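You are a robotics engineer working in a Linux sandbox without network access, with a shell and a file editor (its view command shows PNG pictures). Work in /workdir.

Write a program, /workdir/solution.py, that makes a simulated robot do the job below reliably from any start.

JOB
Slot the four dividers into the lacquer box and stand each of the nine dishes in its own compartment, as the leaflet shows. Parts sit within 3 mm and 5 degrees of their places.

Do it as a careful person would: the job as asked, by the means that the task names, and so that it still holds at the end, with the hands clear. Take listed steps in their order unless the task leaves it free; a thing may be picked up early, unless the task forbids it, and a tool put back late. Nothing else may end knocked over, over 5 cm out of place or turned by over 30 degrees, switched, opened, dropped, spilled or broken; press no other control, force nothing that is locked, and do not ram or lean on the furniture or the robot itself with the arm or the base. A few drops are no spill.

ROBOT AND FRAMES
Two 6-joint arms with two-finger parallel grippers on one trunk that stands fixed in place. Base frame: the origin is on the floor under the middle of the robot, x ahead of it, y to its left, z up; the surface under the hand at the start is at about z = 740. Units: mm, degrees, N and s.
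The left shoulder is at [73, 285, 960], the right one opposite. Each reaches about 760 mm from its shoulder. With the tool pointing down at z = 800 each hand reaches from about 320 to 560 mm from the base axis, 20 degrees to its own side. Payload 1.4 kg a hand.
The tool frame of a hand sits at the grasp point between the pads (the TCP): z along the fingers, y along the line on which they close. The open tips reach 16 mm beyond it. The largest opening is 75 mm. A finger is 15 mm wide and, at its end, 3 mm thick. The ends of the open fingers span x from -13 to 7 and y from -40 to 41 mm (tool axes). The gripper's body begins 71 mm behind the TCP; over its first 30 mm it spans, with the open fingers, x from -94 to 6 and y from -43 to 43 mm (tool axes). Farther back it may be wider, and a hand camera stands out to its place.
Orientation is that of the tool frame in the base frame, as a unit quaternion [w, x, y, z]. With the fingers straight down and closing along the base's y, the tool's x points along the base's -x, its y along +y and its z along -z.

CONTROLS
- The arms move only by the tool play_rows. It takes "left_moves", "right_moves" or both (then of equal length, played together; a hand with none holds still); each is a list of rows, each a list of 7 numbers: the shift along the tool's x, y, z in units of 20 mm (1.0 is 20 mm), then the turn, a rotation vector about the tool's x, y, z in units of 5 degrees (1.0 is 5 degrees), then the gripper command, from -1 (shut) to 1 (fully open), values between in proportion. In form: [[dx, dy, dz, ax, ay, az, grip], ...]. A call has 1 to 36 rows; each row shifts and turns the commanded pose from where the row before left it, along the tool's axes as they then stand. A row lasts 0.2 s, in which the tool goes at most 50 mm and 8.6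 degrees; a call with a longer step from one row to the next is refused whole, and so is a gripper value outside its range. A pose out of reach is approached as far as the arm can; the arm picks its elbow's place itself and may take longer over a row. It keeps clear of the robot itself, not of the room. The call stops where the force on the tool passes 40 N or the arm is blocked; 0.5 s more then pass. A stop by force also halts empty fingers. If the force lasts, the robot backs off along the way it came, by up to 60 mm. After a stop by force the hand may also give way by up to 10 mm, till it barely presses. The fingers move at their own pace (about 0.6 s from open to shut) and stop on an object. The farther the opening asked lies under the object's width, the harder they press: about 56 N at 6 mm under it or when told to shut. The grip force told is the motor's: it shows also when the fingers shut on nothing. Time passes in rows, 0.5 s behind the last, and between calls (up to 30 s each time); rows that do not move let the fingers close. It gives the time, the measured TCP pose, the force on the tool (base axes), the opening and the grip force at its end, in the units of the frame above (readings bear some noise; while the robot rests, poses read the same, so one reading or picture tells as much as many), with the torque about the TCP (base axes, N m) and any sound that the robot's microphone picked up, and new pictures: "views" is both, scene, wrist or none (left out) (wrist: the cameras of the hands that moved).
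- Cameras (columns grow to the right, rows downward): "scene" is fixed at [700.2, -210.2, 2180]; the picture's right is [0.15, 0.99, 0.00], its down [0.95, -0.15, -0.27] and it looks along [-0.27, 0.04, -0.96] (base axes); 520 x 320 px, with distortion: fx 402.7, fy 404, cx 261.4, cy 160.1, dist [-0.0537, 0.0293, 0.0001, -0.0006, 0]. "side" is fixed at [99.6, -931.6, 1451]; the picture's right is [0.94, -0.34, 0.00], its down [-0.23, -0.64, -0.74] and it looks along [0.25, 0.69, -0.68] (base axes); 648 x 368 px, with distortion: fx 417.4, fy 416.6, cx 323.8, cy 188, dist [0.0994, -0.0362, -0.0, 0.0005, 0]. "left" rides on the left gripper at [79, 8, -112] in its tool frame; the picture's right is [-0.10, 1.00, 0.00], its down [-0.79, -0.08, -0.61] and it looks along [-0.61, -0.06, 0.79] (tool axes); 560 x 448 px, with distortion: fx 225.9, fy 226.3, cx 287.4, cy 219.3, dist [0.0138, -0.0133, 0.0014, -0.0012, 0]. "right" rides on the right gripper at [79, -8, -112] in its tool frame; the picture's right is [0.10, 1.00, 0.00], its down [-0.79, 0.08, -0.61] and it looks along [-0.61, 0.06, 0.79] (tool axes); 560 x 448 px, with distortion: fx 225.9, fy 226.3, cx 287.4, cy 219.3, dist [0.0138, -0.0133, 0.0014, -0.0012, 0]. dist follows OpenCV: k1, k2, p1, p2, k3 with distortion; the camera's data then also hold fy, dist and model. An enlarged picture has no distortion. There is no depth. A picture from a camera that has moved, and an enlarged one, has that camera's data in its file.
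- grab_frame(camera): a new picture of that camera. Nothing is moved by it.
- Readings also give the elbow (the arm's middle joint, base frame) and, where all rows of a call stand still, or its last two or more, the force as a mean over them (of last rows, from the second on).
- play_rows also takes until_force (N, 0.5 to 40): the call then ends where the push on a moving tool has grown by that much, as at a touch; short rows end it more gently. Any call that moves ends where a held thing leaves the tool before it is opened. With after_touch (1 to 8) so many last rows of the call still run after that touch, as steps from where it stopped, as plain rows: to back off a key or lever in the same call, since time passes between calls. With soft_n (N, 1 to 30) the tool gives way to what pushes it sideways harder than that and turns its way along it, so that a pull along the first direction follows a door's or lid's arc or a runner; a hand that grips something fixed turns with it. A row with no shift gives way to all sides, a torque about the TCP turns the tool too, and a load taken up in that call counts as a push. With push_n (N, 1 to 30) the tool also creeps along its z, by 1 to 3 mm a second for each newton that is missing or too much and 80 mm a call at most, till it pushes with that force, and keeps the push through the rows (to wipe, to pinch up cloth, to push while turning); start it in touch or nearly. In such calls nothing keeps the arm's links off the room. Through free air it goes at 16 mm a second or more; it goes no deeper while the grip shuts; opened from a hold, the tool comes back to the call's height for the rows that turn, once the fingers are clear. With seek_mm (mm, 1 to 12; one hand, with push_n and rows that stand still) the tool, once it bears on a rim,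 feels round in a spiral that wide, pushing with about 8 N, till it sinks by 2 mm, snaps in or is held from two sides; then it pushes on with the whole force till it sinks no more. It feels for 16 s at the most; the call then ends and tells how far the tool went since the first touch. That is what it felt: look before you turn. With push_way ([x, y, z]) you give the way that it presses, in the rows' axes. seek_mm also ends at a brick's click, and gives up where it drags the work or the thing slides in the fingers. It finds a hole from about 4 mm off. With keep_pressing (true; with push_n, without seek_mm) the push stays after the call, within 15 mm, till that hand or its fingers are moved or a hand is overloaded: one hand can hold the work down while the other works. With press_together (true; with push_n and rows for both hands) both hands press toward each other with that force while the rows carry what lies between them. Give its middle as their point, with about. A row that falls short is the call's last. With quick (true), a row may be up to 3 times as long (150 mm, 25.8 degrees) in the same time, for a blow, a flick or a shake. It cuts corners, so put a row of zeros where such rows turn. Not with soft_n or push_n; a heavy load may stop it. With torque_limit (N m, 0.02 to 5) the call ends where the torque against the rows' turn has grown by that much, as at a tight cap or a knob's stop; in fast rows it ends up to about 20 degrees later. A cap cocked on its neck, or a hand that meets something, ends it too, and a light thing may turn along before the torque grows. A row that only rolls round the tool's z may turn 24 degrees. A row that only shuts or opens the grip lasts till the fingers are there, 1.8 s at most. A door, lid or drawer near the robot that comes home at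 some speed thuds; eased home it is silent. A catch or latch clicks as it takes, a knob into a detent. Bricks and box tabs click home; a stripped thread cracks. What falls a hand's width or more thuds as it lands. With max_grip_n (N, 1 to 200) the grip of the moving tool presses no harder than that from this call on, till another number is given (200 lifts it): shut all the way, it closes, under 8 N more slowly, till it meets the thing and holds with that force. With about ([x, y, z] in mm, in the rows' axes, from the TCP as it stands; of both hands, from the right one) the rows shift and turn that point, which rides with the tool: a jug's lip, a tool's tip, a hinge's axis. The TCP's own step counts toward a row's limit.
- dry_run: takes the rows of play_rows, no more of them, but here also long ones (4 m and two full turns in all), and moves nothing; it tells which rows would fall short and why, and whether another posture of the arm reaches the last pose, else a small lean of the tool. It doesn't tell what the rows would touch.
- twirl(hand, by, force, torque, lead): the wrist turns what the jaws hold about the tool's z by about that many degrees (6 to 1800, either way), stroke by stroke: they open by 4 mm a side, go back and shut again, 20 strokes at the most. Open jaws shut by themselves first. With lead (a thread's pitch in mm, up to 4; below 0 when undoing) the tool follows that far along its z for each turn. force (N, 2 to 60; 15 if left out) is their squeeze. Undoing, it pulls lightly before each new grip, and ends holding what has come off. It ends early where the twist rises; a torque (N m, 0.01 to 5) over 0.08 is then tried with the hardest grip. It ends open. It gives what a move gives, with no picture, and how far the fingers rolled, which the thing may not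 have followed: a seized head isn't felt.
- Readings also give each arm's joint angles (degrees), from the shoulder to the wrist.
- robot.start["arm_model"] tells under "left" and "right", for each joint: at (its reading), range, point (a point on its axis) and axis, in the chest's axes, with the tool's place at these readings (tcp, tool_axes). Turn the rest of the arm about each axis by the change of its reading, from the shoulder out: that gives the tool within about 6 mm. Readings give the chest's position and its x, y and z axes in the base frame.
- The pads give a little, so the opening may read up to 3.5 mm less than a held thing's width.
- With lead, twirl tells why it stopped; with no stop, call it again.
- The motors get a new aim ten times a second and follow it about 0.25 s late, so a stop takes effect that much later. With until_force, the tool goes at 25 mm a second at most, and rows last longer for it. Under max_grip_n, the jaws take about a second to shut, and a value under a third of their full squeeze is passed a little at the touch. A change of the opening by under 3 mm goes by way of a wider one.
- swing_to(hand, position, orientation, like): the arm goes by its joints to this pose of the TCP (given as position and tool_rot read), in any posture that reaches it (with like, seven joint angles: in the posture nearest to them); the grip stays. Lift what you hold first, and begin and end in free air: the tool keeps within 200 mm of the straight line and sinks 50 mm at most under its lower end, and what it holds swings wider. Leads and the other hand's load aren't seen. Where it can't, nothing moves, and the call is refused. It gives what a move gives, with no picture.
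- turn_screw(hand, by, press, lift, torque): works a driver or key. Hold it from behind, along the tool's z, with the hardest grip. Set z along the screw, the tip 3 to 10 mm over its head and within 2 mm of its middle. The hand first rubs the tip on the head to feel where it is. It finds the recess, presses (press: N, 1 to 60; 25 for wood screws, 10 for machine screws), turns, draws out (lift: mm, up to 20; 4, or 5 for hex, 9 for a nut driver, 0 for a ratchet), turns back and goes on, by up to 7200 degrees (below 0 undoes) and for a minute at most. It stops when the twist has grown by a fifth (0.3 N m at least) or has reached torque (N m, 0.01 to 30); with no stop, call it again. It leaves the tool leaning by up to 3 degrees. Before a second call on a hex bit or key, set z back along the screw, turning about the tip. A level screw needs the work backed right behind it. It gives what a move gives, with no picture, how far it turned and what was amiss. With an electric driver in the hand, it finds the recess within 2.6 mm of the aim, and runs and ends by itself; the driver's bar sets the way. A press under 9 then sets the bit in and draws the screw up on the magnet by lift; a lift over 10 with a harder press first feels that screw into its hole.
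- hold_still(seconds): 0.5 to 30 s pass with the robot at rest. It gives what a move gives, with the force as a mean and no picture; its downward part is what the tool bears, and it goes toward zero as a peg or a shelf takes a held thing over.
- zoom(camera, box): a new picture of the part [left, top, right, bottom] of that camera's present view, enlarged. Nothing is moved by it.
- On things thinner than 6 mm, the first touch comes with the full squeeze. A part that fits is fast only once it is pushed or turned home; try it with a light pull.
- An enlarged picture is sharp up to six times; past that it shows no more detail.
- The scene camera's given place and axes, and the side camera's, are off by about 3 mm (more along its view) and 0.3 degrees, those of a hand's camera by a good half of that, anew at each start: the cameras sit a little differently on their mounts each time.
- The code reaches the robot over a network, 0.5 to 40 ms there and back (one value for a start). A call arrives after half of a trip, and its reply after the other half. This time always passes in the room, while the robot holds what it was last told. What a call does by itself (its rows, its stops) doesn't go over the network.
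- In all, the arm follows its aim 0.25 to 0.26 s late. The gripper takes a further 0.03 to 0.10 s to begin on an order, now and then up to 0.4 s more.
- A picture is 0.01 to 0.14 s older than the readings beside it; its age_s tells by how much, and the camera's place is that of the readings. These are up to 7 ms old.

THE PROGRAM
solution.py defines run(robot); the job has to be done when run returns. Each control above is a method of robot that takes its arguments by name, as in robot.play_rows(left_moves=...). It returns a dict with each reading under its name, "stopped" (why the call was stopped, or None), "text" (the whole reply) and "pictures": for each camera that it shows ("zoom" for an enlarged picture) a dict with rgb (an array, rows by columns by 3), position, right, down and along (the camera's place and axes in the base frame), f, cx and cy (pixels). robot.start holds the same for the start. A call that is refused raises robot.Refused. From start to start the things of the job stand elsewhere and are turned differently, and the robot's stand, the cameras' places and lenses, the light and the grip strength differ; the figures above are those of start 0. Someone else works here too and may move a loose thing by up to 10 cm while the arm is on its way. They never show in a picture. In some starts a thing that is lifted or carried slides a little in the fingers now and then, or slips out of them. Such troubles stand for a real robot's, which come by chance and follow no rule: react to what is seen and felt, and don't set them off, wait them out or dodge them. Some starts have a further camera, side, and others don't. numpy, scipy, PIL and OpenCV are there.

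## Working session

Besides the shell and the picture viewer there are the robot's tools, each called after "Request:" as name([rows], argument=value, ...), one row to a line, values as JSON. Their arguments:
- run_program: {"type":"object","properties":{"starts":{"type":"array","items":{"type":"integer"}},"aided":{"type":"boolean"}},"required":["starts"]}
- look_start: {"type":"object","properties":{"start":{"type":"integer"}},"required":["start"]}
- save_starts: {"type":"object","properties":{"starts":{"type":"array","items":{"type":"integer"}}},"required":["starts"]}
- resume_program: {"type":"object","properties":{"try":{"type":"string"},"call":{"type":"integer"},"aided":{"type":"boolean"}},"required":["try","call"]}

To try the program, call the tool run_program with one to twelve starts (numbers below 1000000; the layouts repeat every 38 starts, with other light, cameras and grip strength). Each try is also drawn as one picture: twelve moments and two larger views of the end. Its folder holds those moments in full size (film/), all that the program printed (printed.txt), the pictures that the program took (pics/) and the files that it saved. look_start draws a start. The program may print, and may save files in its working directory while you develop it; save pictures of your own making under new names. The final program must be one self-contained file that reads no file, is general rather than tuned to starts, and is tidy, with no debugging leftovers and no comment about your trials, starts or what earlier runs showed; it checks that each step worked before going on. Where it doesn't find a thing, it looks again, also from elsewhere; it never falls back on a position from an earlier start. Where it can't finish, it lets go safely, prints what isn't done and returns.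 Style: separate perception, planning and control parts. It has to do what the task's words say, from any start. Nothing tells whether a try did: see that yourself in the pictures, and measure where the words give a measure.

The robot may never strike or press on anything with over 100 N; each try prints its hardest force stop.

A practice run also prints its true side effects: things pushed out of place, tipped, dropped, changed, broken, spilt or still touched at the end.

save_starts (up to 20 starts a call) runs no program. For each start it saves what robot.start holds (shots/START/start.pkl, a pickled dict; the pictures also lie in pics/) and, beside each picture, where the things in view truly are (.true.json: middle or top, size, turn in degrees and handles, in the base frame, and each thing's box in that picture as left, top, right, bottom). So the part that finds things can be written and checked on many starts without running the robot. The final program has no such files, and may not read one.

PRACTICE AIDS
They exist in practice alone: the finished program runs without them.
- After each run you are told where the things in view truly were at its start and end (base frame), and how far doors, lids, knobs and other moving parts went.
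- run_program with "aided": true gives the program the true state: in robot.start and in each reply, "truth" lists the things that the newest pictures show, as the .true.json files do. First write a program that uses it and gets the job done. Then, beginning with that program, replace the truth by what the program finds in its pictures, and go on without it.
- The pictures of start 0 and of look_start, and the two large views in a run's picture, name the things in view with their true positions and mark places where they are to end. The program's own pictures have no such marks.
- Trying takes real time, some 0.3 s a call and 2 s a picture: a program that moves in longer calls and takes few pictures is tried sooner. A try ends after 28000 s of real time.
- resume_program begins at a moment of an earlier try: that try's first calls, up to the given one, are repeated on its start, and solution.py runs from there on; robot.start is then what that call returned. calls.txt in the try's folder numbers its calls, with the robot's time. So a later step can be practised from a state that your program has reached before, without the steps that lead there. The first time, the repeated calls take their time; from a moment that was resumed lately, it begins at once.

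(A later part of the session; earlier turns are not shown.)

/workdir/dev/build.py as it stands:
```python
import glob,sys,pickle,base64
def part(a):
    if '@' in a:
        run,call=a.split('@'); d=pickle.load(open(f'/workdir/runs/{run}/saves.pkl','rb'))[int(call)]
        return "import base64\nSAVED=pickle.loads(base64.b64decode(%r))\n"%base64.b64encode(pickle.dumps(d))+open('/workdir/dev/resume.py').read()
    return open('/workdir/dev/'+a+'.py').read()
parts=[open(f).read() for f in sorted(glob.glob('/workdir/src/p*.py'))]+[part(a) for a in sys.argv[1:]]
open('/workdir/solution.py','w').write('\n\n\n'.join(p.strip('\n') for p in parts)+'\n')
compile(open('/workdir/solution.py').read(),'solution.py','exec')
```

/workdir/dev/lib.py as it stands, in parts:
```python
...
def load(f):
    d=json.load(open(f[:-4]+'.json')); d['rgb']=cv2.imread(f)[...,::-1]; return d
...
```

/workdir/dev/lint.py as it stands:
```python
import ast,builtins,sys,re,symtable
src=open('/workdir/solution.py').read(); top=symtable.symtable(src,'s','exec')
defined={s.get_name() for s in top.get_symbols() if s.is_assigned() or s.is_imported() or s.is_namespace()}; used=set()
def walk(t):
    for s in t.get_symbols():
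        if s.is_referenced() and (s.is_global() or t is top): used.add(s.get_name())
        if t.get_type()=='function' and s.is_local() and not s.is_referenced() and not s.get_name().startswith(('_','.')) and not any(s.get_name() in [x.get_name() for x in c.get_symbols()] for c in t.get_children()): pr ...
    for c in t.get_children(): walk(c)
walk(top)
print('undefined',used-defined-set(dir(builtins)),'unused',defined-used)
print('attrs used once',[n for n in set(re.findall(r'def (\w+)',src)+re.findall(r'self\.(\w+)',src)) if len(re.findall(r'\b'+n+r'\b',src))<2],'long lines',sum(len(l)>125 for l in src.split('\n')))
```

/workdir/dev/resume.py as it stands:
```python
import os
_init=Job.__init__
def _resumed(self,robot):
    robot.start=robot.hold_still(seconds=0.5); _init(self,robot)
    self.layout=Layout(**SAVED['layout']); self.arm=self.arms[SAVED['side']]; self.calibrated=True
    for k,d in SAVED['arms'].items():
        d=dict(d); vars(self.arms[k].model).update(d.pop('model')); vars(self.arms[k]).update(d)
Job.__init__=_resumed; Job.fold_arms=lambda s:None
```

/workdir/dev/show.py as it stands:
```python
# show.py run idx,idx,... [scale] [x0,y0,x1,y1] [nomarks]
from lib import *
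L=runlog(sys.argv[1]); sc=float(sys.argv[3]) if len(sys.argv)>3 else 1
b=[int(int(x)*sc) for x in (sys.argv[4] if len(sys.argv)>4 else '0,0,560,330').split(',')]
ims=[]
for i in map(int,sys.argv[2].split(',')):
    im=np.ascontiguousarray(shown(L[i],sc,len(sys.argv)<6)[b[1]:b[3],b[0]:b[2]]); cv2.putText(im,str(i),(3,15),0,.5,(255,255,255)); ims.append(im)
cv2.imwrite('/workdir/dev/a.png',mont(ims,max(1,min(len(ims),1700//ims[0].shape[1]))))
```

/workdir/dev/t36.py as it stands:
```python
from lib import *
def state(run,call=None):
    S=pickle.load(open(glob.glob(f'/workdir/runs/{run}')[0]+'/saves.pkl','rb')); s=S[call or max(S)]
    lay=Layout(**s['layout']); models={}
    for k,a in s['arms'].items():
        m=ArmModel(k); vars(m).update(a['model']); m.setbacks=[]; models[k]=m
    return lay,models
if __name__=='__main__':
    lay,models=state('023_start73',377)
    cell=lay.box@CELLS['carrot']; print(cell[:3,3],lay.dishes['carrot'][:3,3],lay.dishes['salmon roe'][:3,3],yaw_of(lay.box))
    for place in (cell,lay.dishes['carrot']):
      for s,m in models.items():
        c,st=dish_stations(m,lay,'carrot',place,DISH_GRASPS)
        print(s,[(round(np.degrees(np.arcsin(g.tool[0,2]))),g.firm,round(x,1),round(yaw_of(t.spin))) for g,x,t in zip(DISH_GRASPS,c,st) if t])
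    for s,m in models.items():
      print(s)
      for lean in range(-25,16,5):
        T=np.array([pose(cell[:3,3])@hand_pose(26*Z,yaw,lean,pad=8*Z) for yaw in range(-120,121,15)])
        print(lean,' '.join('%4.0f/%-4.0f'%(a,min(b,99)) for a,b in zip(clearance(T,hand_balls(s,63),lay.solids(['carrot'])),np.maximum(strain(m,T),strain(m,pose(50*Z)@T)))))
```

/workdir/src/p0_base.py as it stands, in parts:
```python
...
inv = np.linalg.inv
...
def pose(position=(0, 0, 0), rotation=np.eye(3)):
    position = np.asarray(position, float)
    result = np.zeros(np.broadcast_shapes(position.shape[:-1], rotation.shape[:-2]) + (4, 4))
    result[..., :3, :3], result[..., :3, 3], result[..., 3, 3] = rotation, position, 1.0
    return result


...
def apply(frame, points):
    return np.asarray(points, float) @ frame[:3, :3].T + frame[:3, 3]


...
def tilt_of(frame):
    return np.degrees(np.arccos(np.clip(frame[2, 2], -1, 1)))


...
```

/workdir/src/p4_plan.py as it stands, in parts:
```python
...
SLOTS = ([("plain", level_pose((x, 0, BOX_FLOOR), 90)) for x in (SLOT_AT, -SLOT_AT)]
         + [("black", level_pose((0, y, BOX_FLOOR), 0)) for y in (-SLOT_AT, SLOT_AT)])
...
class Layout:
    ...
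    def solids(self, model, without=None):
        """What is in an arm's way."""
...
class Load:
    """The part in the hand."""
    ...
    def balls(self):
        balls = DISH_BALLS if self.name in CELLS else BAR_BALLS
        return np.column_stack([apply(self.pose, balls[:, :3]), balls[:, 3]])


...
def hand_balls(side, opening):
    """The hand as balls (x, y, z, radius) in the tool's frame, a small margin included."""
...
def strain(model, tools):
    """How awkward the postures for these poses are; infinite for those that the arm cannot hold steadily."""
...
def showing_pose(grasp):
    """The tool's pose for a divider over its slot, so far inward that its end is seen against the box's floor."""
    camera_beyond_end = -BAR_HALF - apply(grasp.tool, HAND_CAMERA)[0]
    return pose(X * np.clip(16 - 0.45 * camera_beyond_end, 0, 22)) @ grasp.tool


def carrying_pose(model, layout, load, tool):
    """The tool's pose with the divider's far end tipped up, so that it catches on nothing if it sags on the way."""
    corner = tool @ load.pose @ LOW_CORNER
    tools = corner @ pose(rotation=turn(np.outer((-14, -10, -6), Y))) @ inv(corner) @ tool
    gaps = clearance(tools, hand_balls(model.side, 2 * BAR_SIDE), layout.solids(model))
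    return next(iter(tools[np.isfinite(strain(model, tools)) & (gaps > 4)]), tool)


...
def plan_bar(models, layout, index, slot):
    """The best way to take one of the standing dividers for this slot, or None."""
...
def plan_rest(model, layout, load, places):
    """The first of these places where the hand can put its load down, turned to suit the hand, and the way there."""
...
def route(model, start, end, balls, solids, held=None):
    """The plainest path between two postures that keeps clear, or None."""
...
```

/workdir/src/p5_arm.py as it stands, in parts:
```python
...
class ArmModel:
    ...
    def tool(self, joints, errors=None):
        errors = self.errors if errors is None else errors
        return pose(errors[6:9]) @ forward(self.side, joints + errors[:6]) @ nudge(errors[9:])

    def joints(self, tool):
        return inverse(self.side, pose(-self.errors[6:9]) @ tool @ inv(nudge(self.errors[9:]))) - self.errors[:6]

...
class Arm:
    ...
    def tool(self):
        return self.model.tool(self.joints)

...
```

View /workdir/dev/a.png

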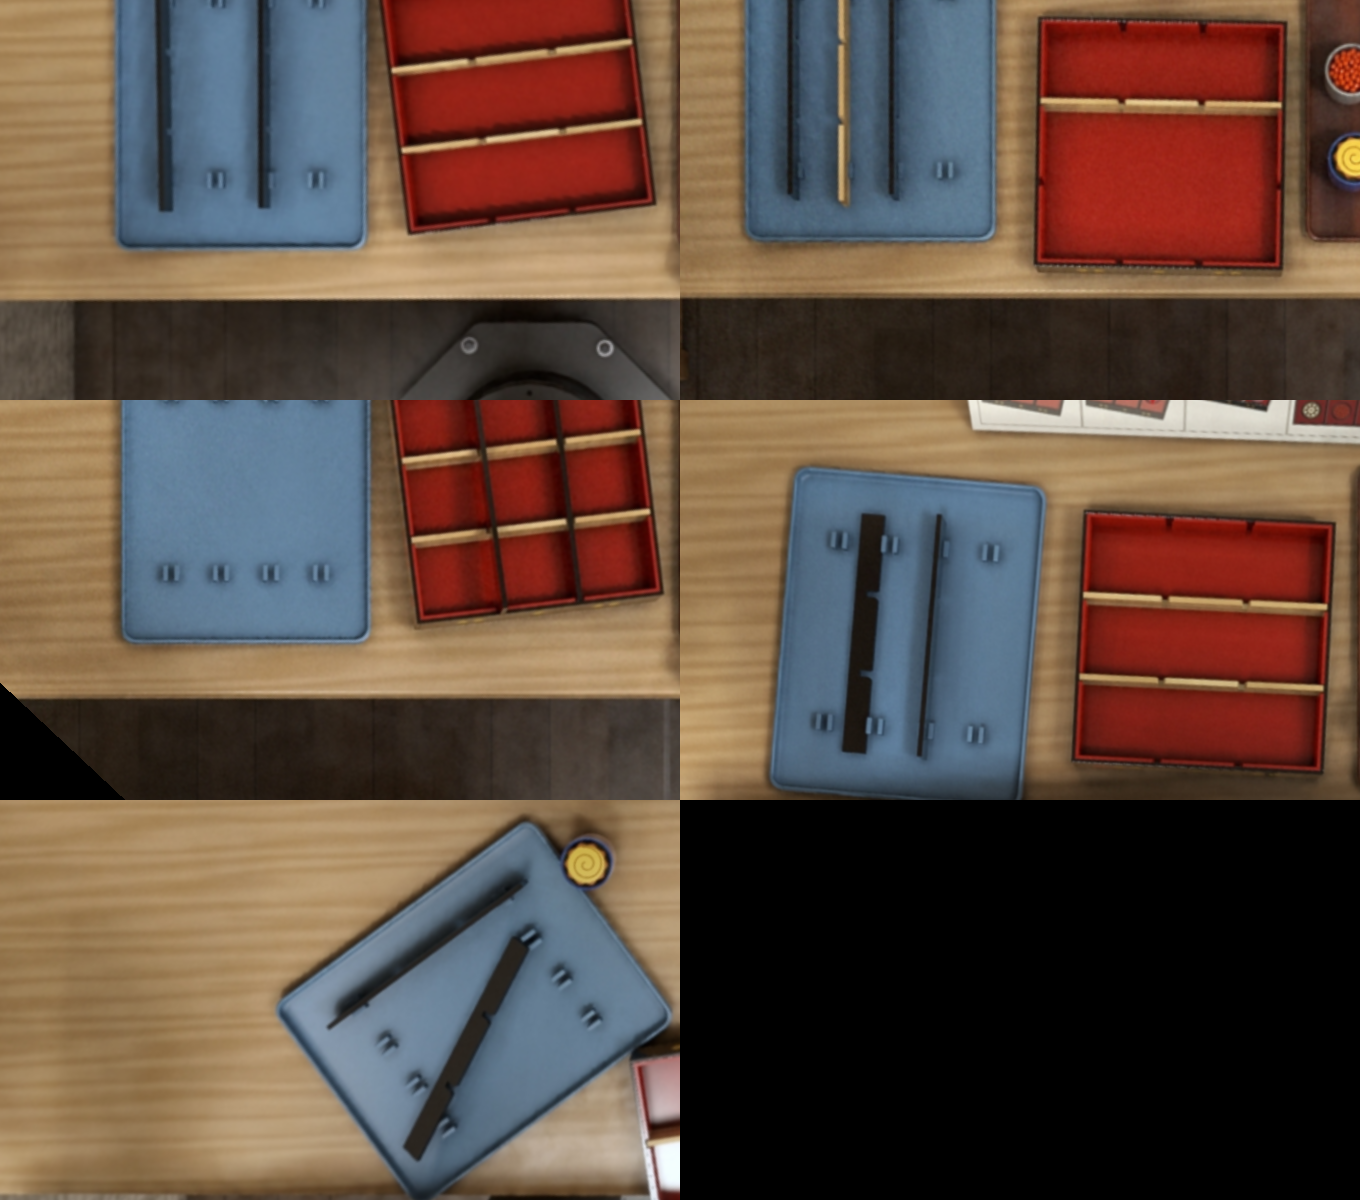

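```bash
cd /workdir; python3 dev/build.py; python3 dev/lint.py | tail -5; python3 dev/build.py trace; cd dev; cat > t113.py <<'EOF'
from t36 import *
for run in ('050_start196','050_start167','050_start172','050_start186','049_start161','050_start169','050_start170'):
    S=pickle.load(open(f'/workdir/runs/{run}/saves.pkl','rb'))
    for c in sorted(S)[:4]:
        lay,models=state(run,c)
        if len(lay.filled)>3: continue
        kind,slot=SLOTS[len(lay.filled)]; i=next((i for i,(k,_) in enumerate(lay.racked) if k==kind),None)
        if i is None: continue
        mv=plan_bar(models,lay,i,slot); m=models[mv.side]; load=Load(kind,inv(mv.grasp.tool),mv.grasp); bar=lay.racked.pop(i)[1]
        t=pose(mv.pick.way)@bar@mv.pick.spin@mv.grasp.tool; place,way=plan_rest(m,lay,load,[lay.box@slot]); u=pose(way)@place@showing_pose(mv.grasp)
        a,b=(carrying_pose(m,lay,load,x) for x in (t,u)); path=route(m,m.joints(a),m.joints(b),np.concatenate([hand_balls(m.side,5),load.balls()]),lay.solids(m),load.pose)
        print(run,kind,mv.side,[round(tilt_of(x@load.pose)) for x in (a,b)],[round(float(strain(m,x)),1) for x in (a,b)],len(path),np.array([apply(m.tool(j)@load.pose,[-X*118,X*118])[:,2] for j in path]).min(0).round())
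EOF
python3 t113.py
```

```text
unused local sight_held_bar outline
unused local sight_held_bar steepness
unused local fetch_bar slot
undefined set() unused {'run'}
attrs used once [] long lines 0
050_start196 plain left [14, 14] [0.0, 0.3] 23 [802. 846.]
050_start196 plain left [14, 14] [0.0, 0.0] 24 [802. 847.]
050_start196 black left [14, 14] [0.0, 0.3] 21 [802. 859.]
050_start196 black left [14, 14] [0.0, 0.2] 13 [802. 859.]
050_start167 plain left [14, 14] [0.0, 0.0] 20 [802. 849.]
050_start167 plain left [14, 14] [0.0, 0.0] 21 [802. 849.]
050_start167 black left [14, 14] [0.1, 0.0] 23 [802. 859.]
050_start167 black left [14, 14] [0.1, 0.0] 20 [802. 859.]
050_start172 plain left [14, 14] [0.0, 0.2] 24 [802. 849.]
050_start172 plain left [14, 14] [0.0, 0.0] 16 [802. 850.]
050_start186 plain left [14, 14] [0.1, 1.2] 23 [802. 850.]
050_start186 plain left [14, 14] [0.0, 0.3] 22 [802. 850.]
050_start186 black left [14, 14] [0.1, 0.9] 22 [802. 859.]
050_start186 black left [14, 14] [0.0, 0.3] 14 [802. 859.]
049_start161 plain left [14, 14] [0.1, 0.6] 21 [802. 849.]
049_start161 plain left [14, 14] [0.1, 0.2] 23 [802. 849.]
049_start161 black left [14, 14] [0.7, 1.0] 24 [802. 859.]
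049_start161 black left [14, 14] [0.0, 0.2] 14 [802. 859.]
050_start169 plain left [14, 14] [0.0, 0.3] 21 [802. 851.]
050_start169 plain left [14, 14] [0.0, 0.1] 16 [802. 851.]
050_start169 black left [14, 14] [0.1, 0.1] 23 [802. 859.]
050_start169 black left [14, 14] [0.1, 0.1] 21 [802. 859.]
050_start170 plain left [14, 14] [0.0, 0.1] 18 [802. 849.]
050_start170 plain left [14, 14] [0.0, 0.1] 21 [802. 849.]
050_start170 black left [14, 14] [0.0, 0.1] 21 [802. 859.]
050_start170 black left [14, 14] [0.0, 0.1] 20 [802. 859.]
```

Request:
run_program(starts=[167,172,196,186])

```text
start 167: the program ran to its end; ended at 1038 s after 567 calls; force stops 0; side effects: none; picture: runs/051_start167/film.png
truly, at the start (base frame, mm): lacquer box middle [346.0, -47.0, 755.0], turned 87.0 degrees; plain divider middle [358.0, 270.0, 755.0], turned -5.0 degrees; black divider middle [362.0, 320.0, 755.0], turned -5.0 degrees; plain divider middle [350.0, 171.0, 755.0], turned -5.0 degrees; black divider middle [354.0, 221.0, 755.0], turned -5.0 degrees; black bean dish middle [365.0, -407.0, 764.0], turned -90.0 degrees; egg roll dish middle [545.0, -468.0, 760.0], turned 86.0 degrees; kelp roll dish middle [372.0, -322.0, 764.0], turned -101.0 degrees; fish cake dish middle [368.0, -498.0, 760.0], turned -156.0 degrees; prawn dish middle [269.0, -229.0, 764.0], turned 110.0 degrees; chestnut dish middle [177.0, -268.0, 760.0], turned 84.0 degrees; lotus root dish middle [228.0, -489.0, 760.0], turned -57.0 degrees; salmon roe dish middle [497.0, -268.0, 765.0], turned 59.0 degrees; carrot dish middle [467.0, -349.0, 764.0], turned -111.0 degrees; divider tray middle [356.0, 245.0, 746.0], turned -95.0 degrees; serving tray middle [365.0, -325.0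, 746.0], turned -90.0 degrees
truly, at the end (base frame, mm): lacquer box middle [346.0, -47.0, 755.0], turned 87.0 degrees; plain divider middle [386.0, -49.0, 758.0], turned -93.0 degrees; black divider middle [345.0, -86.0, 758.0], turned -3.0 degrees; plain divider middle [307.0, -45.0, 758.0], turned -93.0 degrees; black divider middle [348.0, -7.0, 758.0], turned -3.0 degrees; black bean dish middle [430.0, 28.0, 767.0], turned -22.0 degrees; egg roll dish middle [426.0, -51.0, 767.0], turned 141.0 degrees; kelp roll dish middle [421.0, -130.0, 767.0], turned -57.0 degrees; fish cake dish middle [350.0, 31.0, 767.0], turned -21.0 degrees; prawn dish middle [347.0, -46.0, 767.0], turned 99.0 degrees; chestnut dish middle [343.0, -127.0, 767.0], turned 154.0 degrees; lotus root dish middle [272.0, 37.0, 767.0], turned 73.0 degrees; salmon roe dish middle [267.0, -43.0, 767.0], turned 80.0 degrees; carrot dish middle [264.0, -122.0, 767.0], turned -57.0 degrees; divider tray middle [356.0, 246.0, 746.0], turned -95.0 degrees

start 172: the program ran to its end; ended at 879 s after 508 calls; force stops 0; side effects: none; picture: runs/051_start172/film.png
truly, at the start (base frame, mm): lacquer box middle [361.0, -103.0, 755.0], turned -90.0 degrees; plain divider middle [406.0, 219.0, 755.0], turned -4.0 degrees; black divider middle [409.0, 269.0, 755.0], turned -4.0 degrees; plain divider middle [399.0, 119.0, 755.0], turned -4.0 degrees; black divider middle [402.0, 169.0, 755.0], turned -4.0 degrees; black bean dish middle [403.0, -603.0, 760.0], turned 156.0 degrees; egg roll dish middle [537.0, -89.0, 760.0], turned -14.0 degrees; kelp roll dish middle [286.0, -404.0, 764.0], turned -85.0 degrees; fish cake dish middle [496.0, -400.0, 764.0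], turned -157.0 degrees; prawn dish middle [490.0, -288.0, 764.0], turned -110.0 degrees; chestnut dish middle [685.0, -374.0, 760.0], turned -132.0 degrees; lotus root dish middle [533.0, -564.0, 760.0], turned -115.0 degrees; salmon roe dish middle [338.0, -302.0, 764.0], turned 94.0 degrees; carrot dish middle [415.0, -375.0, 764.0], turned -154.0 degrees; divider tray middle [404.0, 194.0, 746.0], turned -94.0 degrees; serving tray middle [415.0, -375.0, 746.0], turned -90.0 degrees
truly, at the end (base frame, mm): lacquer box middle [361.0, -103.0, 755.0], turned -90.0 degrees; plain divider middle [321.0, -103.0, 758.0], turned -90.0 degrees; black divider middle [361.0, -64.0, 758.0], turned 0.0 degrees; plain divider middle [400.0, -103.0, 758.0], turned -90.0 degrees; black divider middle [360.0, -143.0, 758.0], turned 0.0 degrees; black bean dish middle [440.0, -23.0, 767.0], turned -125.0 degrees; egg roll dish middle [440.0, -102.0, 767.0], turned -9.0 degrees; kelp roll dish middle [441.0, -182.0, 767.0], turned 4.0 degrees; fish cake dish middle [361.0, -24.0, 767.0], turned -79.0 degrees; prawn dish middle [361.0, -103.0, 767.0], turned -75.0 degrees; chestnut dish middle [359.0, -183.0, 767.0], turned -84.0 degrees; lotus root dish middle [282.0, -25.0, 767.0], turned -36.0 degrees; salmon roe dish middle [281.0, -104.0, 767.0], turned 133.0 degrees; carrot dish middle [283.0, -183.0, 767.0], turned -93.0 degrees; divider tray middle [404.0, 194.0, 746.0], turned -94.0 degrees; serving tray middle [415.0, -375.0, 746.0], turned -90.0 degrees

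start 196: the program ran to its end; ended at 1726 s after 905 calls; force stops 0; side effects: none; picture: runs/051_start196/film.png
truly, at the start (base frame, mm): lacquer box middle [415.0, -40.0, 755.0], turned -94.0 degrees; plain divider middle [465.0, 268.0, 755.0], turned 2.0 degrees; black divider middle [463.0, 318.0, 755.0], turned 2.0 degrees; plain divider middle [469.0, 168.0, 755.0], turned 2.0 degrees; black divider middle [467.0, 218.0, 755.0], turned 2.0 degrees; black bean dish middle [370.0, -228.0, 764.0], turned -57.0 degrees; egg roll dish middle [522.0, -230.0, 764.0], turned 175.0 degrees; kelp roll dish middle [466.0, -554.0, 760.0], turned -168.0 degrees; fish cake dish middle [390.0, -520.0, 760.0], turned -80.0 degrees; prawn dish middle [562.0, -348.0, 764.0], turned 174.0 degrees; chestnut dish middle [448.0, -333.0, 764.0], turned -20.0 degrees; lotus root dish middle [661.0, -533.0, 760.0], turned 26.0 degrees; salmon roe dish middle [366.0, -332.0, 764.0], turned 49.0 degrees; carrot dish middle [779.0, -320.0, 760.0], turned -56.0 degrees; serving tray middle [465.0, -325.0, 746.0], turned -90.0 degrees; divider tray middle [466.0, 243.0, 746.0], turned -88.0 degrees
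truly, at the end (base frame, mm): lacquer box middle [415.0, -40.0, 755.0], turned -94.0 degrees; plain divider middle [454.0, -43.0, 758.0], turned -95.0 degrees; black divider middle [411.0, -79.0, 758.0], turned -4.0 degrees; plain divider middle [376.0, -37.0, 758.0], turned -94.0 degrees; black divider middle [418.0, 0.0, 758.0], turned -4.0 degrees; black bean dish middle [500.0, 33.0, 767.0], turned -28.0 degrees; egg roll dish middle [494.0, -45.0, 767.0], turned -155.0 degrees; kelp roll dish middle [488.0, -124.0, 767.0], turned -99.0 degrees; fish cake dish middle [421.0, 38.0, 767.0], turned -11.0 degrees; prawn dish middle [415.0, -40.0, 767.0], turned -135.0 degrees; chestnut dish middle [410.0, -118.0, 767.0], turned -9.0 degrees; lotus root dish middle [343.0, 45.0, 767.0], turned 86.0 degrees; salmon roe dish middle [336.0, -34.0, 767.0], turned 99.0 degrees; carrot dish middle [331.0, -112.0, 767.0], turned -14.0 degrees; divider tray middle [466.0, 243.0, 746.0], turned -88.0 degrees

start 186: the program ran to its end; ended at 1083 s after 588 calls; force stops 0; side effects: none; picture: runs/051_start186/film.png
truly, at the start (base frame, mm): lacquer box middle [506.0, -43.0, 755.0], turned 97.0 degrees; plain divider middle [515.0, 260.0, 755.0], turned 0.0 degrees; black divider middle [515.0, 310.0, 755.0], turned 0.0 degrees; plain divider middle [515.0, 160.0, 755.0], turned 0.0 degrees; black divider middle [515.0, 210.0, 755.0], turned 0.0 degrees; black bean dish middle [501.0, -520.0, 760.0], turned 141.0 degrees; egg roll dish middle [615.0, -296.0, 764.0], turned -40.0 degrees; kelp roll dish middle [520.0, -376.0, 764.0], turned 115.0 degrees; fish cake dish middle [753.0, -517.0, 760.0], turned -84.0 degrees; prawn dish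 middle [330.0, -236.0, 762.0], turned -156.0 degrees; chestnut dish middle [716.0, -403.0, 760.0], turned 166.0 degrees; lotus root dish middle [362.0, -489.0, 760.0], turned 17.0 degrees; salmon roe dish middle [515.0, -243.0, 764.0], turned 169.0 degrees; carrot dish middle [330.0, -367.0, 762.0], turned 117.0 degrees; serving tray middle [515.0, -325.0, 746.0], turned -90.0 degrees; divider tray middle [515.0, 235.0, 746.0], turned -90.0 degrees
truly, at the end (base frame, mm): lacquer box middle [506.0, -42.0, 755.0], turned 97.0 degrees; plain divider middle [545.0, -38.0, 758.0], turned -83.0 degrees; black divider middle [502.0, -3.0, 758.0], turned 7.0 degrees; plain divider middle [467.0, -47.0, 758.0], turned -83.0 degrees; black divider middle [511.0, -82.0, 758.0], turned 7.0 degrees; black bean dish middle [576.0, 44.0, 767.0], turned -142.0 degrees; egg roll dish middle [584.0, -34.0, 767.0], turned 0.0 degrees; kelp roll dish middle [594.0, -113.0, 767.0], turned 163.0 degrees; fish cake dish middle [497.0, 36.0, 767.0], turned -5.0 degrees; prawn dish middle [505.0, -43.0, 767.0], turned -75.0 degrees; chestnut dish middle [515.0, -121.0, 767.0], turned -135.0 degrees; lotus root dish middle [419.0, 27.0, 767.0], turned 95.0 degrees; salmon roe dish middle [428.0, -51.0, 767.0], turned -140.0 degrees; carrot dish middle [437.0, -130.0, 767.0], turned -122.0 degrees
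```

```bash
cd /workdir/dev; cat ov.sh; bash ov.sh 051 170; ls ../runs/051_start167
```

```text
cd /workdir/dev; python3 ov.py $1 | sed 's/PLAI[0-9]* + PLAI[0-9]* + BLAC[0-9]* + BLAC[0-9]* +/++++/; s/All dividers and dishes are in their places/OK/' | sed -E 's/[A-Z]{3,4} ?[0-9]+ =([01]\.[0-9]) /. /g' | cut -c1-${2:-520}
051_start167 PLAI63 + PLAI92 - + BLAC135 + BLAC164 + BLAC191 + . . . FISH295 <c302 right row 9 SLIP [ 377. -499. 823.] 16.0> FISH327 <c334 right row 26 SLIP [ 415. -316. 
051_start172 ++++ . EGG213 <c215 nosee egg roll dish> EGG242 =2.7 EGG266 =2.6 EGG285 =2.8 EGG303 =2.2 . . FISH357 =2.0 . . . . . . OK.
051_start186 PLAI63 + PLAI99 - + BLAC152 + BLAC193 + - + FISH299 FISH301 =447.6 . . . . . CHES419 CHES421 =293.9 CHES444 =2.2 . . . CARR521 <c531 right row 10 SLIP [ 336.
051_start196 ++++ CARR196 CARR201 <c226 fingers missed carrot dish> <c317 nosee box> <c335 nosee black divider in fingers> <c353 nosee black divider in fingers> <c377 bla
calls.txt
film
film.png
log.pkl
pics
printed.txt
saves.pkl
solution.py
```

```bash
cd /workdir/dev; bash ov.sh 051 900; grep -E "EGG|egg" ../runs/051_start172/printed.txt | grep -E "STOOD|TROU"; sed -n '/^RAKE_DISH/,/^FETCH_DISH/p' ../runs/051_start196/printed.txt | grep -v "step" | cut -c1-130 | head -90
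```

```text
051_start167 PLAI63 + PLAI92 - + BLAC135 + BLAC164 + BLAC191 + . . . FISH295 <c302 right row 9 SLIP [ 377. -499. 823.] 16.0> FISH327 <c334 right row 26 SLIP [ 415. -316. 830.] 16.9> FISH358 <c368 fingers missed fish cake dish> . . . LOTU444 =2.1 . . . . OK.
051_start172 ++++ . EGG213 <c215 nosee egg roll dish> EGG242 =2.7 EGG266 =2.6 EGG285 =2.8 EGG303 =2.2 . . FISH357 =2.0 . . . . . . OK.
051_start186 PLAI63 + PLAI99 - + BLAC152 + BLAC193 + - + FISH299 FISH301 =447.6 . . . . . CHES419 CHES421 =293.9 CHES444 =2.2 . . . CARR521 <c531 right row 10 SLIP [ 336. -377. 824.] 16.3> . OK.
051_start196 ++++ CARR196 CARR201 <c226 fingers missed carrot dish> <c317 nosee box> <c335 nosee black divider in fingers> <c353 nosee black divider in fingers> <c377 black divider does not go into its slot> BLAC391 + CARR434 <c457 fingers do not get far enough round carrot dish> + . . . . . CHES643 <c650 right row 10 SLIP [ 445. -335. 828.] 15.0> . LOTU692 <c710 nosee lotus root dish> <c734 nosee box> <c764 nosee box> LOTU798 =3.4 . . CARR856 =466.4 . OK.
TROUBLE c215 the hand's camera does not show the egg roll dish where it was [527. -93. 824.] 63.1
 STOOD egg roll [1.95 1.88 0.11] 0.1 
 STOOD egg roll [-0.86 -2.42  0.11] 0.4 
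 STOOD egg roll [-0.89 -2.66  0.1 ] 0.4 
 STOOD egg roll [1.54 1.52 0.12] 0.3 
 STOOD egg roll [0.22 1.12 0.12] 0.4 
RAKE_DISH carrot c271
   #78 c273 box 0.91/599 [-0.19  1.45 -2.1   0.09 -0.06  0.56]
   #79 c276 box 0.71/328 [-0.02 -1.69  0.34  0.36 -0.23  0.32]
   #79 c276 box 0.72/336 [ 0.09 -0.23  0.18  0.04 -0.18 -0.01]
   #79 c276 box 0.72/324 [ 2.61 -1.92  2.04  0.51 -0.02  0.36]
   #80 c278 box 0.75/331 [-0.02  0.11  0.24  0.04 -0.04  0.08]
   #80 c278 box 0.74/333 [ 0.08 -0.04  0.09  0.   -0.04  0.05]
   #80 c278 box 0.74/332 [ 2.63 -0.12  1.93  0.19  0.17  0.12]
   grip 0 -> 4.2
   #81 c281 box 0.77/433 [ 0.74  0.93 -1.56 -0.37  0.23 -0.17]
   #81 c281 box 0.78/430 [ 0.22  0.68 -0.72 -0.2   0.16 -0.01]
   #81 c281 box 0.77/434 [ 3.48  1.02  0.01 -0.17  0.44 -0.09]
   #82 c287 dish 0.88/166 [-1.35  1.72  2.19  0.24  0.4  -0.01]
DELIVER_BAR black c292
   #84 c295 bar 0.41/34 [-0.02  1.12 -0.01 -0.07 -4.08  0.03]
   #84 c295 bar 0.38/34 [-0.38  1.11 -0.14 -0.05 -3.67  0.03]
   #84 c295 bar 0.76/17 [-0.21  0.26 -0.57  0.03 -2.2  -0.02]
   #84 c295 bar 0.44/32 [0.03 0.4  0.3  0.07 1.39 0.01]
   #84 c295 bar 0.38/32 [-0.21  0.27 -0.64  0.05 -2.69 -0.03]
   #84 c295 bar 0.76/17 [-0.2   0.25 -0.54 -0.01 -2.79 -0.01]
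   #83 c294 box 0.84/586 [-0.72  0.84 -2.98  0.11 -0.04  0.78]
   #83 c294 box 0.84/588 [-0.77  0.68 -2.64  0.03 -0.07  0.76]
   #83 c294 box 0.84/586 [ 4.86  1.33 -0.05  0.67  0.39  1.03]
   #85 c298 box 0.77/508 [ 0.56 -0.5  -0.31  0.19  0.04 -0.02]
   #85 c298 box 0.77/508 [ 0.44 -0.36 -0.01  0.13  0.03 -0.05]
   #85 c298 box 0.77/507 [ 2.67 -0.48  0.75  0.34  0.2   0.05]
   #86 c303 box 0.74/496 [ 0.51  0.78 -1.06 -0.04 -0.1  -0.02]
   #86 c303 box 0.74/500 [ 0.12  0.21 -0.23 -0.04 -0.12  0.01]
   #86 c303 box 0.75/496 [2.6  0.81 0.05 0.07 0.06 0.03]
   #87 c308 box 0.78/505 [ 0.28  0.48 -0.29 -0.03  0.04 -0.11]
   #87 c308 box 0.79/503 [ 0.15  0.22 -0.03 -0.02  0.02 -0.07]
   #87 c308 box 0.78/506 [ 2.36  0.47  0.85  0.11  0.2  -0.04]
   #88 c314 box 0.69/474 [ 0.05 -0.44  0.09 -0.04 -0.11 -0.02]
   #88 c314 box 0.70/476 [ 0.08 -0.07  0.03  0.   -0.09 -0.01]
   #88 c314 box 0.69/474 [ 2.14 -0.48  1.2   0.    0.05 -0.03]
   #89 c317 box 0.56/441 [ 0.31  0.02  0.21 -0.03  0.3   0.04]
   #89 c317 box 0.56/441 [ 0.33  0.    0.22 -0.02  0.25  0.04]
   #89 c317 box 0.56/442 [ 2.28  0.    1.54 -0.01  0.45  0.01]
   #89 c317 box 0.56/438 [ 0.1   0.04  0.06 -0.13  0.53  0.18]
   #89 c317 box 0.56/440 [-0.01  0.01 -0.    0.13  0.48 -0.19]
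   #89 c317 box 0.56/438 [ 1.39  0.01  0.95 -0.03  0.2   0.05]
   #89 c317 box 0.56/433 [ 0.46  0.02  0.31  0.08  0.89 -0.11]
TROUBLE c317 the hand's camera does not show the box where it was [328.   6. 773.] 4.2
Setback: the hand's camera does not show the box where it was
SURVEY #90 c331 box [410.86 -41.11] -4.1 bars 0 + 3 dishes 9 placed 0 leaflet True
DELIVER_BAR black c331
   #92 c335 bar 0.26/19 [ 0.    0.07  0.02  0.01  1.41 -0.01]
   #92 c335 bar 0.28/18 [ 0.02  0.06  0.24  0.01  1.11 -0.01]
   #92 c335 bar 0.28/18 [-0.09  0.05 -0.91  0.01 -4.3  -0.01]
   #92 c335 bar 0.26/38 [-0.11  1.   -0.21  0.03 -1.85 -0.02]
   #92 c335 bar 0.28/18 [ 0.02 -0.04  0.19  0.    0.78  0.  ]
   #92 c335 bar 0.00/4 [ 0.  0.  0. -0.  0.  0.]
TROUBLE c335 the hand's camera does not show the black divider in the fingers [325.   2. 831.] 4.2
Setback: the hand's camera does not show the black divider in the fingers
SURVEY #93 c349 box [410.86 -41.11] -4.1 bars 0 + 3 dishes 9 placed 0 leaflet True
DELIVER_BAR black c349
   #95 c353 bar 0.33/18 [ 0.    0.08  0.02  0.02  1.4  -0.01]
   #95 c353 bar 0.33/18 [ 0.01  0.09  0.23  0.02  1.1  -0.01]
   #95 c353 bar 0.33/18 [-0.09  0.04 -0.93  0.02 -4.3  -0.01]
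   #95 c353 bar 0.32/37 [-0.12  0.95 -0.63  0.07 -0.98 -0.09]
   #95 c353 bar 0.28/18 [ 0.02 -0.04  0.17  0.02  0.8  -0.  ]
   #95 c353 bar 0.00/4 [-0.  0. -0. -0.  0. -0.]
TROUBLE c353 the hand's camera does not show the black divider in the fingers [325.   2. 831.] 4.2
Setback: the hand's camera does not show the black divider in the fingers
SURVEY #96 c367 box [410.86 -41.11] -4.1 bars 0 + 3 dishes 9 placed 0 leaflet True
DELIVER_BAR black c367
PUT_ASIDE
   grip 14.0 -> 14.0
TROUBLE c377 the black divider does not go into its slot [377. 190. 822.] 14.0
Setback: the black divider does not go into its slot
SURVEY #97 c391 box [410.86 -41.11] -4.1 bars 1 + 3 dishes 9 placed 0 leaflet True
FETCH_BAR black c391
 PLAN spin 0 left lean 5 cost 1.3 firm 1 yaw 0 at [-69.   0.  17.] via None
   #98 c394 bar 0.91/194 [-2.84  1.96 -3.75  0.03 -0.07 -0.39]
   #99 c396 bar 0.98/201 [-1.94  0.52 -0.    0.    0.    0.41]
   #100 c399 bar 0.91/118 [-0.72 -0.59 -0.    0.    0.   -0.02]
   grip 0 -> 4.2
DELIVER_BAR black c403
   #102 c406 bar 1.00/50 [-0.32  0.41 -0.06 -0.06 -0.76 -0.22]
   #102 c406 bar 1.00/59 [-0.13  0.41 -0.66 -0.06  0.24 -0.2 ]
   #102 c406 bar 1.00/50 [-0.11  0.37 -0.7  -0.11 -6.95 -0.23]
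   #102 c406 bar 0.85/60 [-0.15  0.36 -0.6  -0.06  5.11 -0.23]
   #102 c406 bar 1.00/52 [ 0.05  0.26  1.96 -0.14 -6.33 -0.2 ]
   #102 c406 bar 0.94/50 [ -0.07   0.23   0.92  -0.26 -10.07  -0.3 ]
   #101 c405 box 0.91/546 [ 0.29 -0.27  0.01  0.09 -0.03 -0.14]
   #103 c408 box 0.93/403 [ 0.75 -0.19  0.3  -0.13 -0.13  0.13]
   #104 c410 box 0.92/394 [ 0.65 -0.69 -0.09  0.03 -0.02  0.11]
   #105 c413 box 0.90/334 [ 0.82 -0.71 -0.57  0.07  0.1   0.04]
   #106 c416 box 0.87/295 [-0.72  0.95  0.2   0.1   0.13 -0.17]
 INSERTED True
```

```bash
cd /workdir/dev; sed -n '/^FETCH_DISH egg roll c242/,/^FETCH_DISH kelp/p' ../runs/051_start172/printed.txt | cut -c1-140 | head -75; python3 show.py 051_start196 83,84,89,91,92,101 1 0,0,560,330
```

```text
FETCH_DISH egg roll c242
   #71 c244 dish 0.92/155 [-1.47  0.72  2.41  1.39  0.23  0.03]
      step [-0.04  1.58  0.5  -1.09  0.09 -0.41] miss [-1.57 -0.54 -1.23 -0.25  1.25 -0.31] F [-3. -1. -1.]
      step [-0.01  0.41  7.02 -9.18  0.    0.61] miss [-0.6  -0.77 -2.9   0.1  -0.39  0.23] F [ 0.  1. -1.]
      step [-0.05 -0.08  0.41 -0.5   0.3   0.21] miss [-0.61 -0.51 -3.86  0.32 -0.46  0.48] F [4. 2. 1.]
      step [ 0.1  -0.13  0.18  0.   -0.4  -0.31] miss [-1.08 -0.76 -3.55  0.09 -0.53  0.14] F [2. 1. 0.]
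      step [ 0.07 -0.08  0.21 -0.51 -0.01 -0.01] miss [-0.13  0.33 -3.3   0.22 -0.88  0.2 ] F [-1. -1.  0.]
      step [-0.08 -0.03 -0.13  0.59 -0.    0.3 ] miss [-1.43 -1.24 -2.96 -0.06 -0.48  0.38] F [ 4.  2. -1.]
   #72 c251 dish 0.95/155 [-0.04  0.08 -0.31  0.27  0.64  0.05]
      step [-0.04 -0.29  0.27 -0.24  0.2  -0.36] miss [-0.97 -0.72 -1.15  0.36 -0.67  0.09] F [ 1.  1. -1.]
   #73 c253 dish 0.96/155 [-0.17 -0.57  0.22 -0.21  0.09  0.05]
   grip 0 -> 50.2
      step [-0.11 -1.99 -7.78 10.52  0.08  0.01] miss [ 0.59 -0.87  2.7  -0.14  0.13  0.1 ] F [-5. -2. -0.]
DELIVER_DISH egg roll c255
   #74 c257 dish 0.88/156 [-0.13 -0.04  0.27 -0.03  0.1   0.  ]
   #74 c257 box 0.96/307 [-0.9   1.3  -0.09  0.32 -0.07  0.08]
      step [ 0.3   1.21  3.5  -5.59 -0.19 -0.52] miss [-1.27  0.34 -1.69  0.01  0.36 -0.08] F [ 3.  2. -1.]
      step [-0.02  3.82  1.5  -5.32 -0.12 -0.09] miss [-0.35 -0.34 -0.89 -0.05  0.38 -0.23] F [ 2.  1. -0.]
   #75 c260 dish 0.95/92 [-0.06  0.    0.04 -0.   -0.16  0.  ]
   #75 c260 box 0.99/311 [-0.01  0.74 -0.45 -0.02  0.04 -0.01]
      step [-0.11  0.73  0.03 -0.67  0.4   0.4 ] miss [ 0.22 -0.93 -0.63  0.12  0.19  0.17] F [ 0.  0. -1.]
      step [-0.03  0.05 -0.02 -0.01 -0.02 -0.79] miss [ 0.21 -0.5  -0.87  0.46  0.21 -0.57] F [-1. -1. -1.]
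   #76 c263 dish 0.95/92 [-0.07  0.    0.07 -0.   -0.2   0.  ]
   #76 c263 box 1.00/301 [ 0.26 -0.74  0.31 -0.01  0.01  0.1 ]
   grip 61.0 -> 61.2
      step [ 0.04 -6.47 -3.6  10.1   0.01  0.01] miss [ 0.06  0.38 -0.19 -0.04  0.04 -0.05] F [ 1. -1.  0.]
   #77 c266 box 0.95/354 [ 0.05  0.3   0.22 -0.01 -0.02 -0.09]
   #77 c266 dish 0.98/103 [ 2.73  0.23  0.11 -0.05  0.07 -0.  ]
 STOOD egg roll [1.95 1.88 0.11] 0.1 
 PLAN spin 0 right lean 10 cost 6.5 firm 1 yaw 40 at [ 0.  0. 26.] via None
FETCH_DISH egg roll c266
   #78 c268 dish 1.00/118 [-0.19  0.79  2.17  0.   -0.13 -0.02]
      step [ 0.23  2.44  0.1  -1.92  0.   -0.  ] miss [ 1.4  -0.37 -0.26  0.14  0.84  0.12] F [ 3.  1. -0.]
      step [-0.07  2.14  4.18 -6.7  -0.07 -0.41] miss [-2.   -0.09 -1.79  0.07  0.47 -0.36] F [-2. -1. -1.]
   #79 c271 dish 1.00/103 [-0.08 -0.17 -0.68 -0.33 -0.06 -0.03]
   grip 0 -> 50.2
      step [-0.06 -4.96 -3.91  8.47 -0.07  0.3 ] miss [ 0.92 -0.56  0.53  0.09  0.07  0.08] F [ 1.  0. -1.]
DELIVER_DISH egg roll c273
   #80 c275 dish 0.98/153 [ 0.7  -0.   -1.03 -0.01  0.19  0.  ]
   #80 c275 box 1.00/351 [-0.8  -0.12 -0.53  0.38  0.01  0.1 ]
      step [ 0.2   2.01  0.28 -1.03 -0.61 -0.01] miss [ 0.17 -0.09 -1.71  0.03  1.1   0.08] F [-2. -1. -1.]
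      step [-0.02  1.67  4.01 -6.68 -0.11 -0.49] miss [-0.31 -0.18 -1.18 -0.19  0.13 -0.45] F [ 2.  1. -2.]
   #81 c278 dish 0.97/103 [ 0.05 -0.   -0.16 -0.    0.08 -0.  ]
   #81 c278 box 0.94/357 [-0.02  1.4   0.02 -0.14  0.04 -0.02]
      step [ 0.1   0.45  0.01 -0.8   0.29 -0.08] miss [ 2.21 -0.29  0.57 -0.09 -0.22 -0.42] F [ 1.  1. -1.]
      step [-0.03 -0.02  0.01  0.21  0.01  0.27] miss [ 1.14 -0.53  0.63 -0.09 -0.02 -0.19] F [ 3.  2. -0.]
      step [-0.04  0.07 -0.03  0.39  0.03 -0.31] miss [-0.75 -0.14  0.28  0.07  0.39 -0.53] F [-0. -0. -1.]
   #82 c282 dish 0.96/103 [ 0.04 -0.   -0.1  -0.    0.04  0.  ]
   #82 c282 box 0.93/368 [-0.05  0.23  0.19 -0.04  0.02 -0.06]
   grip 61.0 -> 61.2
      step [-0.09 -4.74 -3.96  8.47  0.02  0.02] miss [-0.17 -0.68  1.41  0.04 -0.23  0.06] F [-1. -0.  0.]
   #83 c285 box 1.00/419 [ 0.45 -0.92  0.34  0.07  0.03  0.07]
   #83 c285 dish 1.00/121 [-2.39 -1.34  0.12  0.03 -0.42  0.  ]
 STOOD egg roll [-0.86 -2.42  0.11] 0.4 
 PLAN spin 0 right lean 10 cost 6.5 firm 1 yaw 50 at [ 0.  0. 26.] via None
FETCH_DISH egg roll c285
   #84 c287 dish 1.00/119 [-0.66 -0.04  2.15 -0.22 -0.3  -0.  ]
      step [ 0.02  2.54  0.03 -1.6   0.02 -0.01] miss [ 0.99 -0.08 -0.87  0.25  0.68 -0.13] F [1. 0. 0.]
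      step [-0.03  2.49  3.26 -6.23 -0.03  0.31] miss [ 0.14 -0.33 -0.93 -0.01  0.25  0.14] F [-2.  0. -1.]
   #85 c290 dish 0.99/104 [ 0.68  0.25 -0.94 -0.28  0.68 -0.01]
   grip 0 -> 50.4
      step [-0.02 -4.72 -3.98  8.53  0.17 -0.5 ] miss [-0.    0.09  1.5  -0.14  0.02  0.36] F [-0. -0. -2.]
DELIVER_DISH egg roll c292
   #86 c294 dish 1.00/154 [ 0.5   0.01 -0.82 -0.01  0.25  0.  ]
   #86 c294 box 1.00/351 [-0.82  0.7  -0.41  0.27  0.06  0.09]
      step [ 0.22  2.09  0.09 -1.   -0.28  0.  ] miss [-0.85  0.2  -2.99  0.21  1.16  0.11] F [ 0.  0. -2.]
      step [-0.17  1.88  3.58 -6.51  0.   -0.09] miss [-0.13 -1.19 -2.31  0.02  0.13 -0.15] F [ 0.  0. -1.]
   #87 c297 dish 0.96/104 [ 0.01 -0.   -0.1   0.    0.11 -0.  ]
   #87 c297 box 0.94/355 [-0.01  0.3  -0.03 -0.01 -0.01  0.04]
      step [ 0.16  0.32  0.   -0.72 -0.   -0.01] miss [ 2.34 -0.77  0.36 -0.07 -0.13  0.04] F [ 0.  1. -1.]
      step [-0.13 -0.01 -0.01  0.61 -0.03 -0.57] miss [-0.69 -0.75  0.45  0.12  0.45 -0.65] F [ 1.  0. -1.]
   #88 c300 dish 0.98/104 [ 0.02 -0.   -0.07  0.    0.06 -0.  ]
   #88 c300 box 0.94/361 [-0.2   0.09 -0.08 -0.01 -0.01 -0.07]
   grip 61.0 -> 61.2
      step [-0.03 -4.61 -4.39  9.2   0.    0.09] miss [ 0.56 -0.15  0.24 -0.03  0.19 -0.06] F [-0. -1. -1.]
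```

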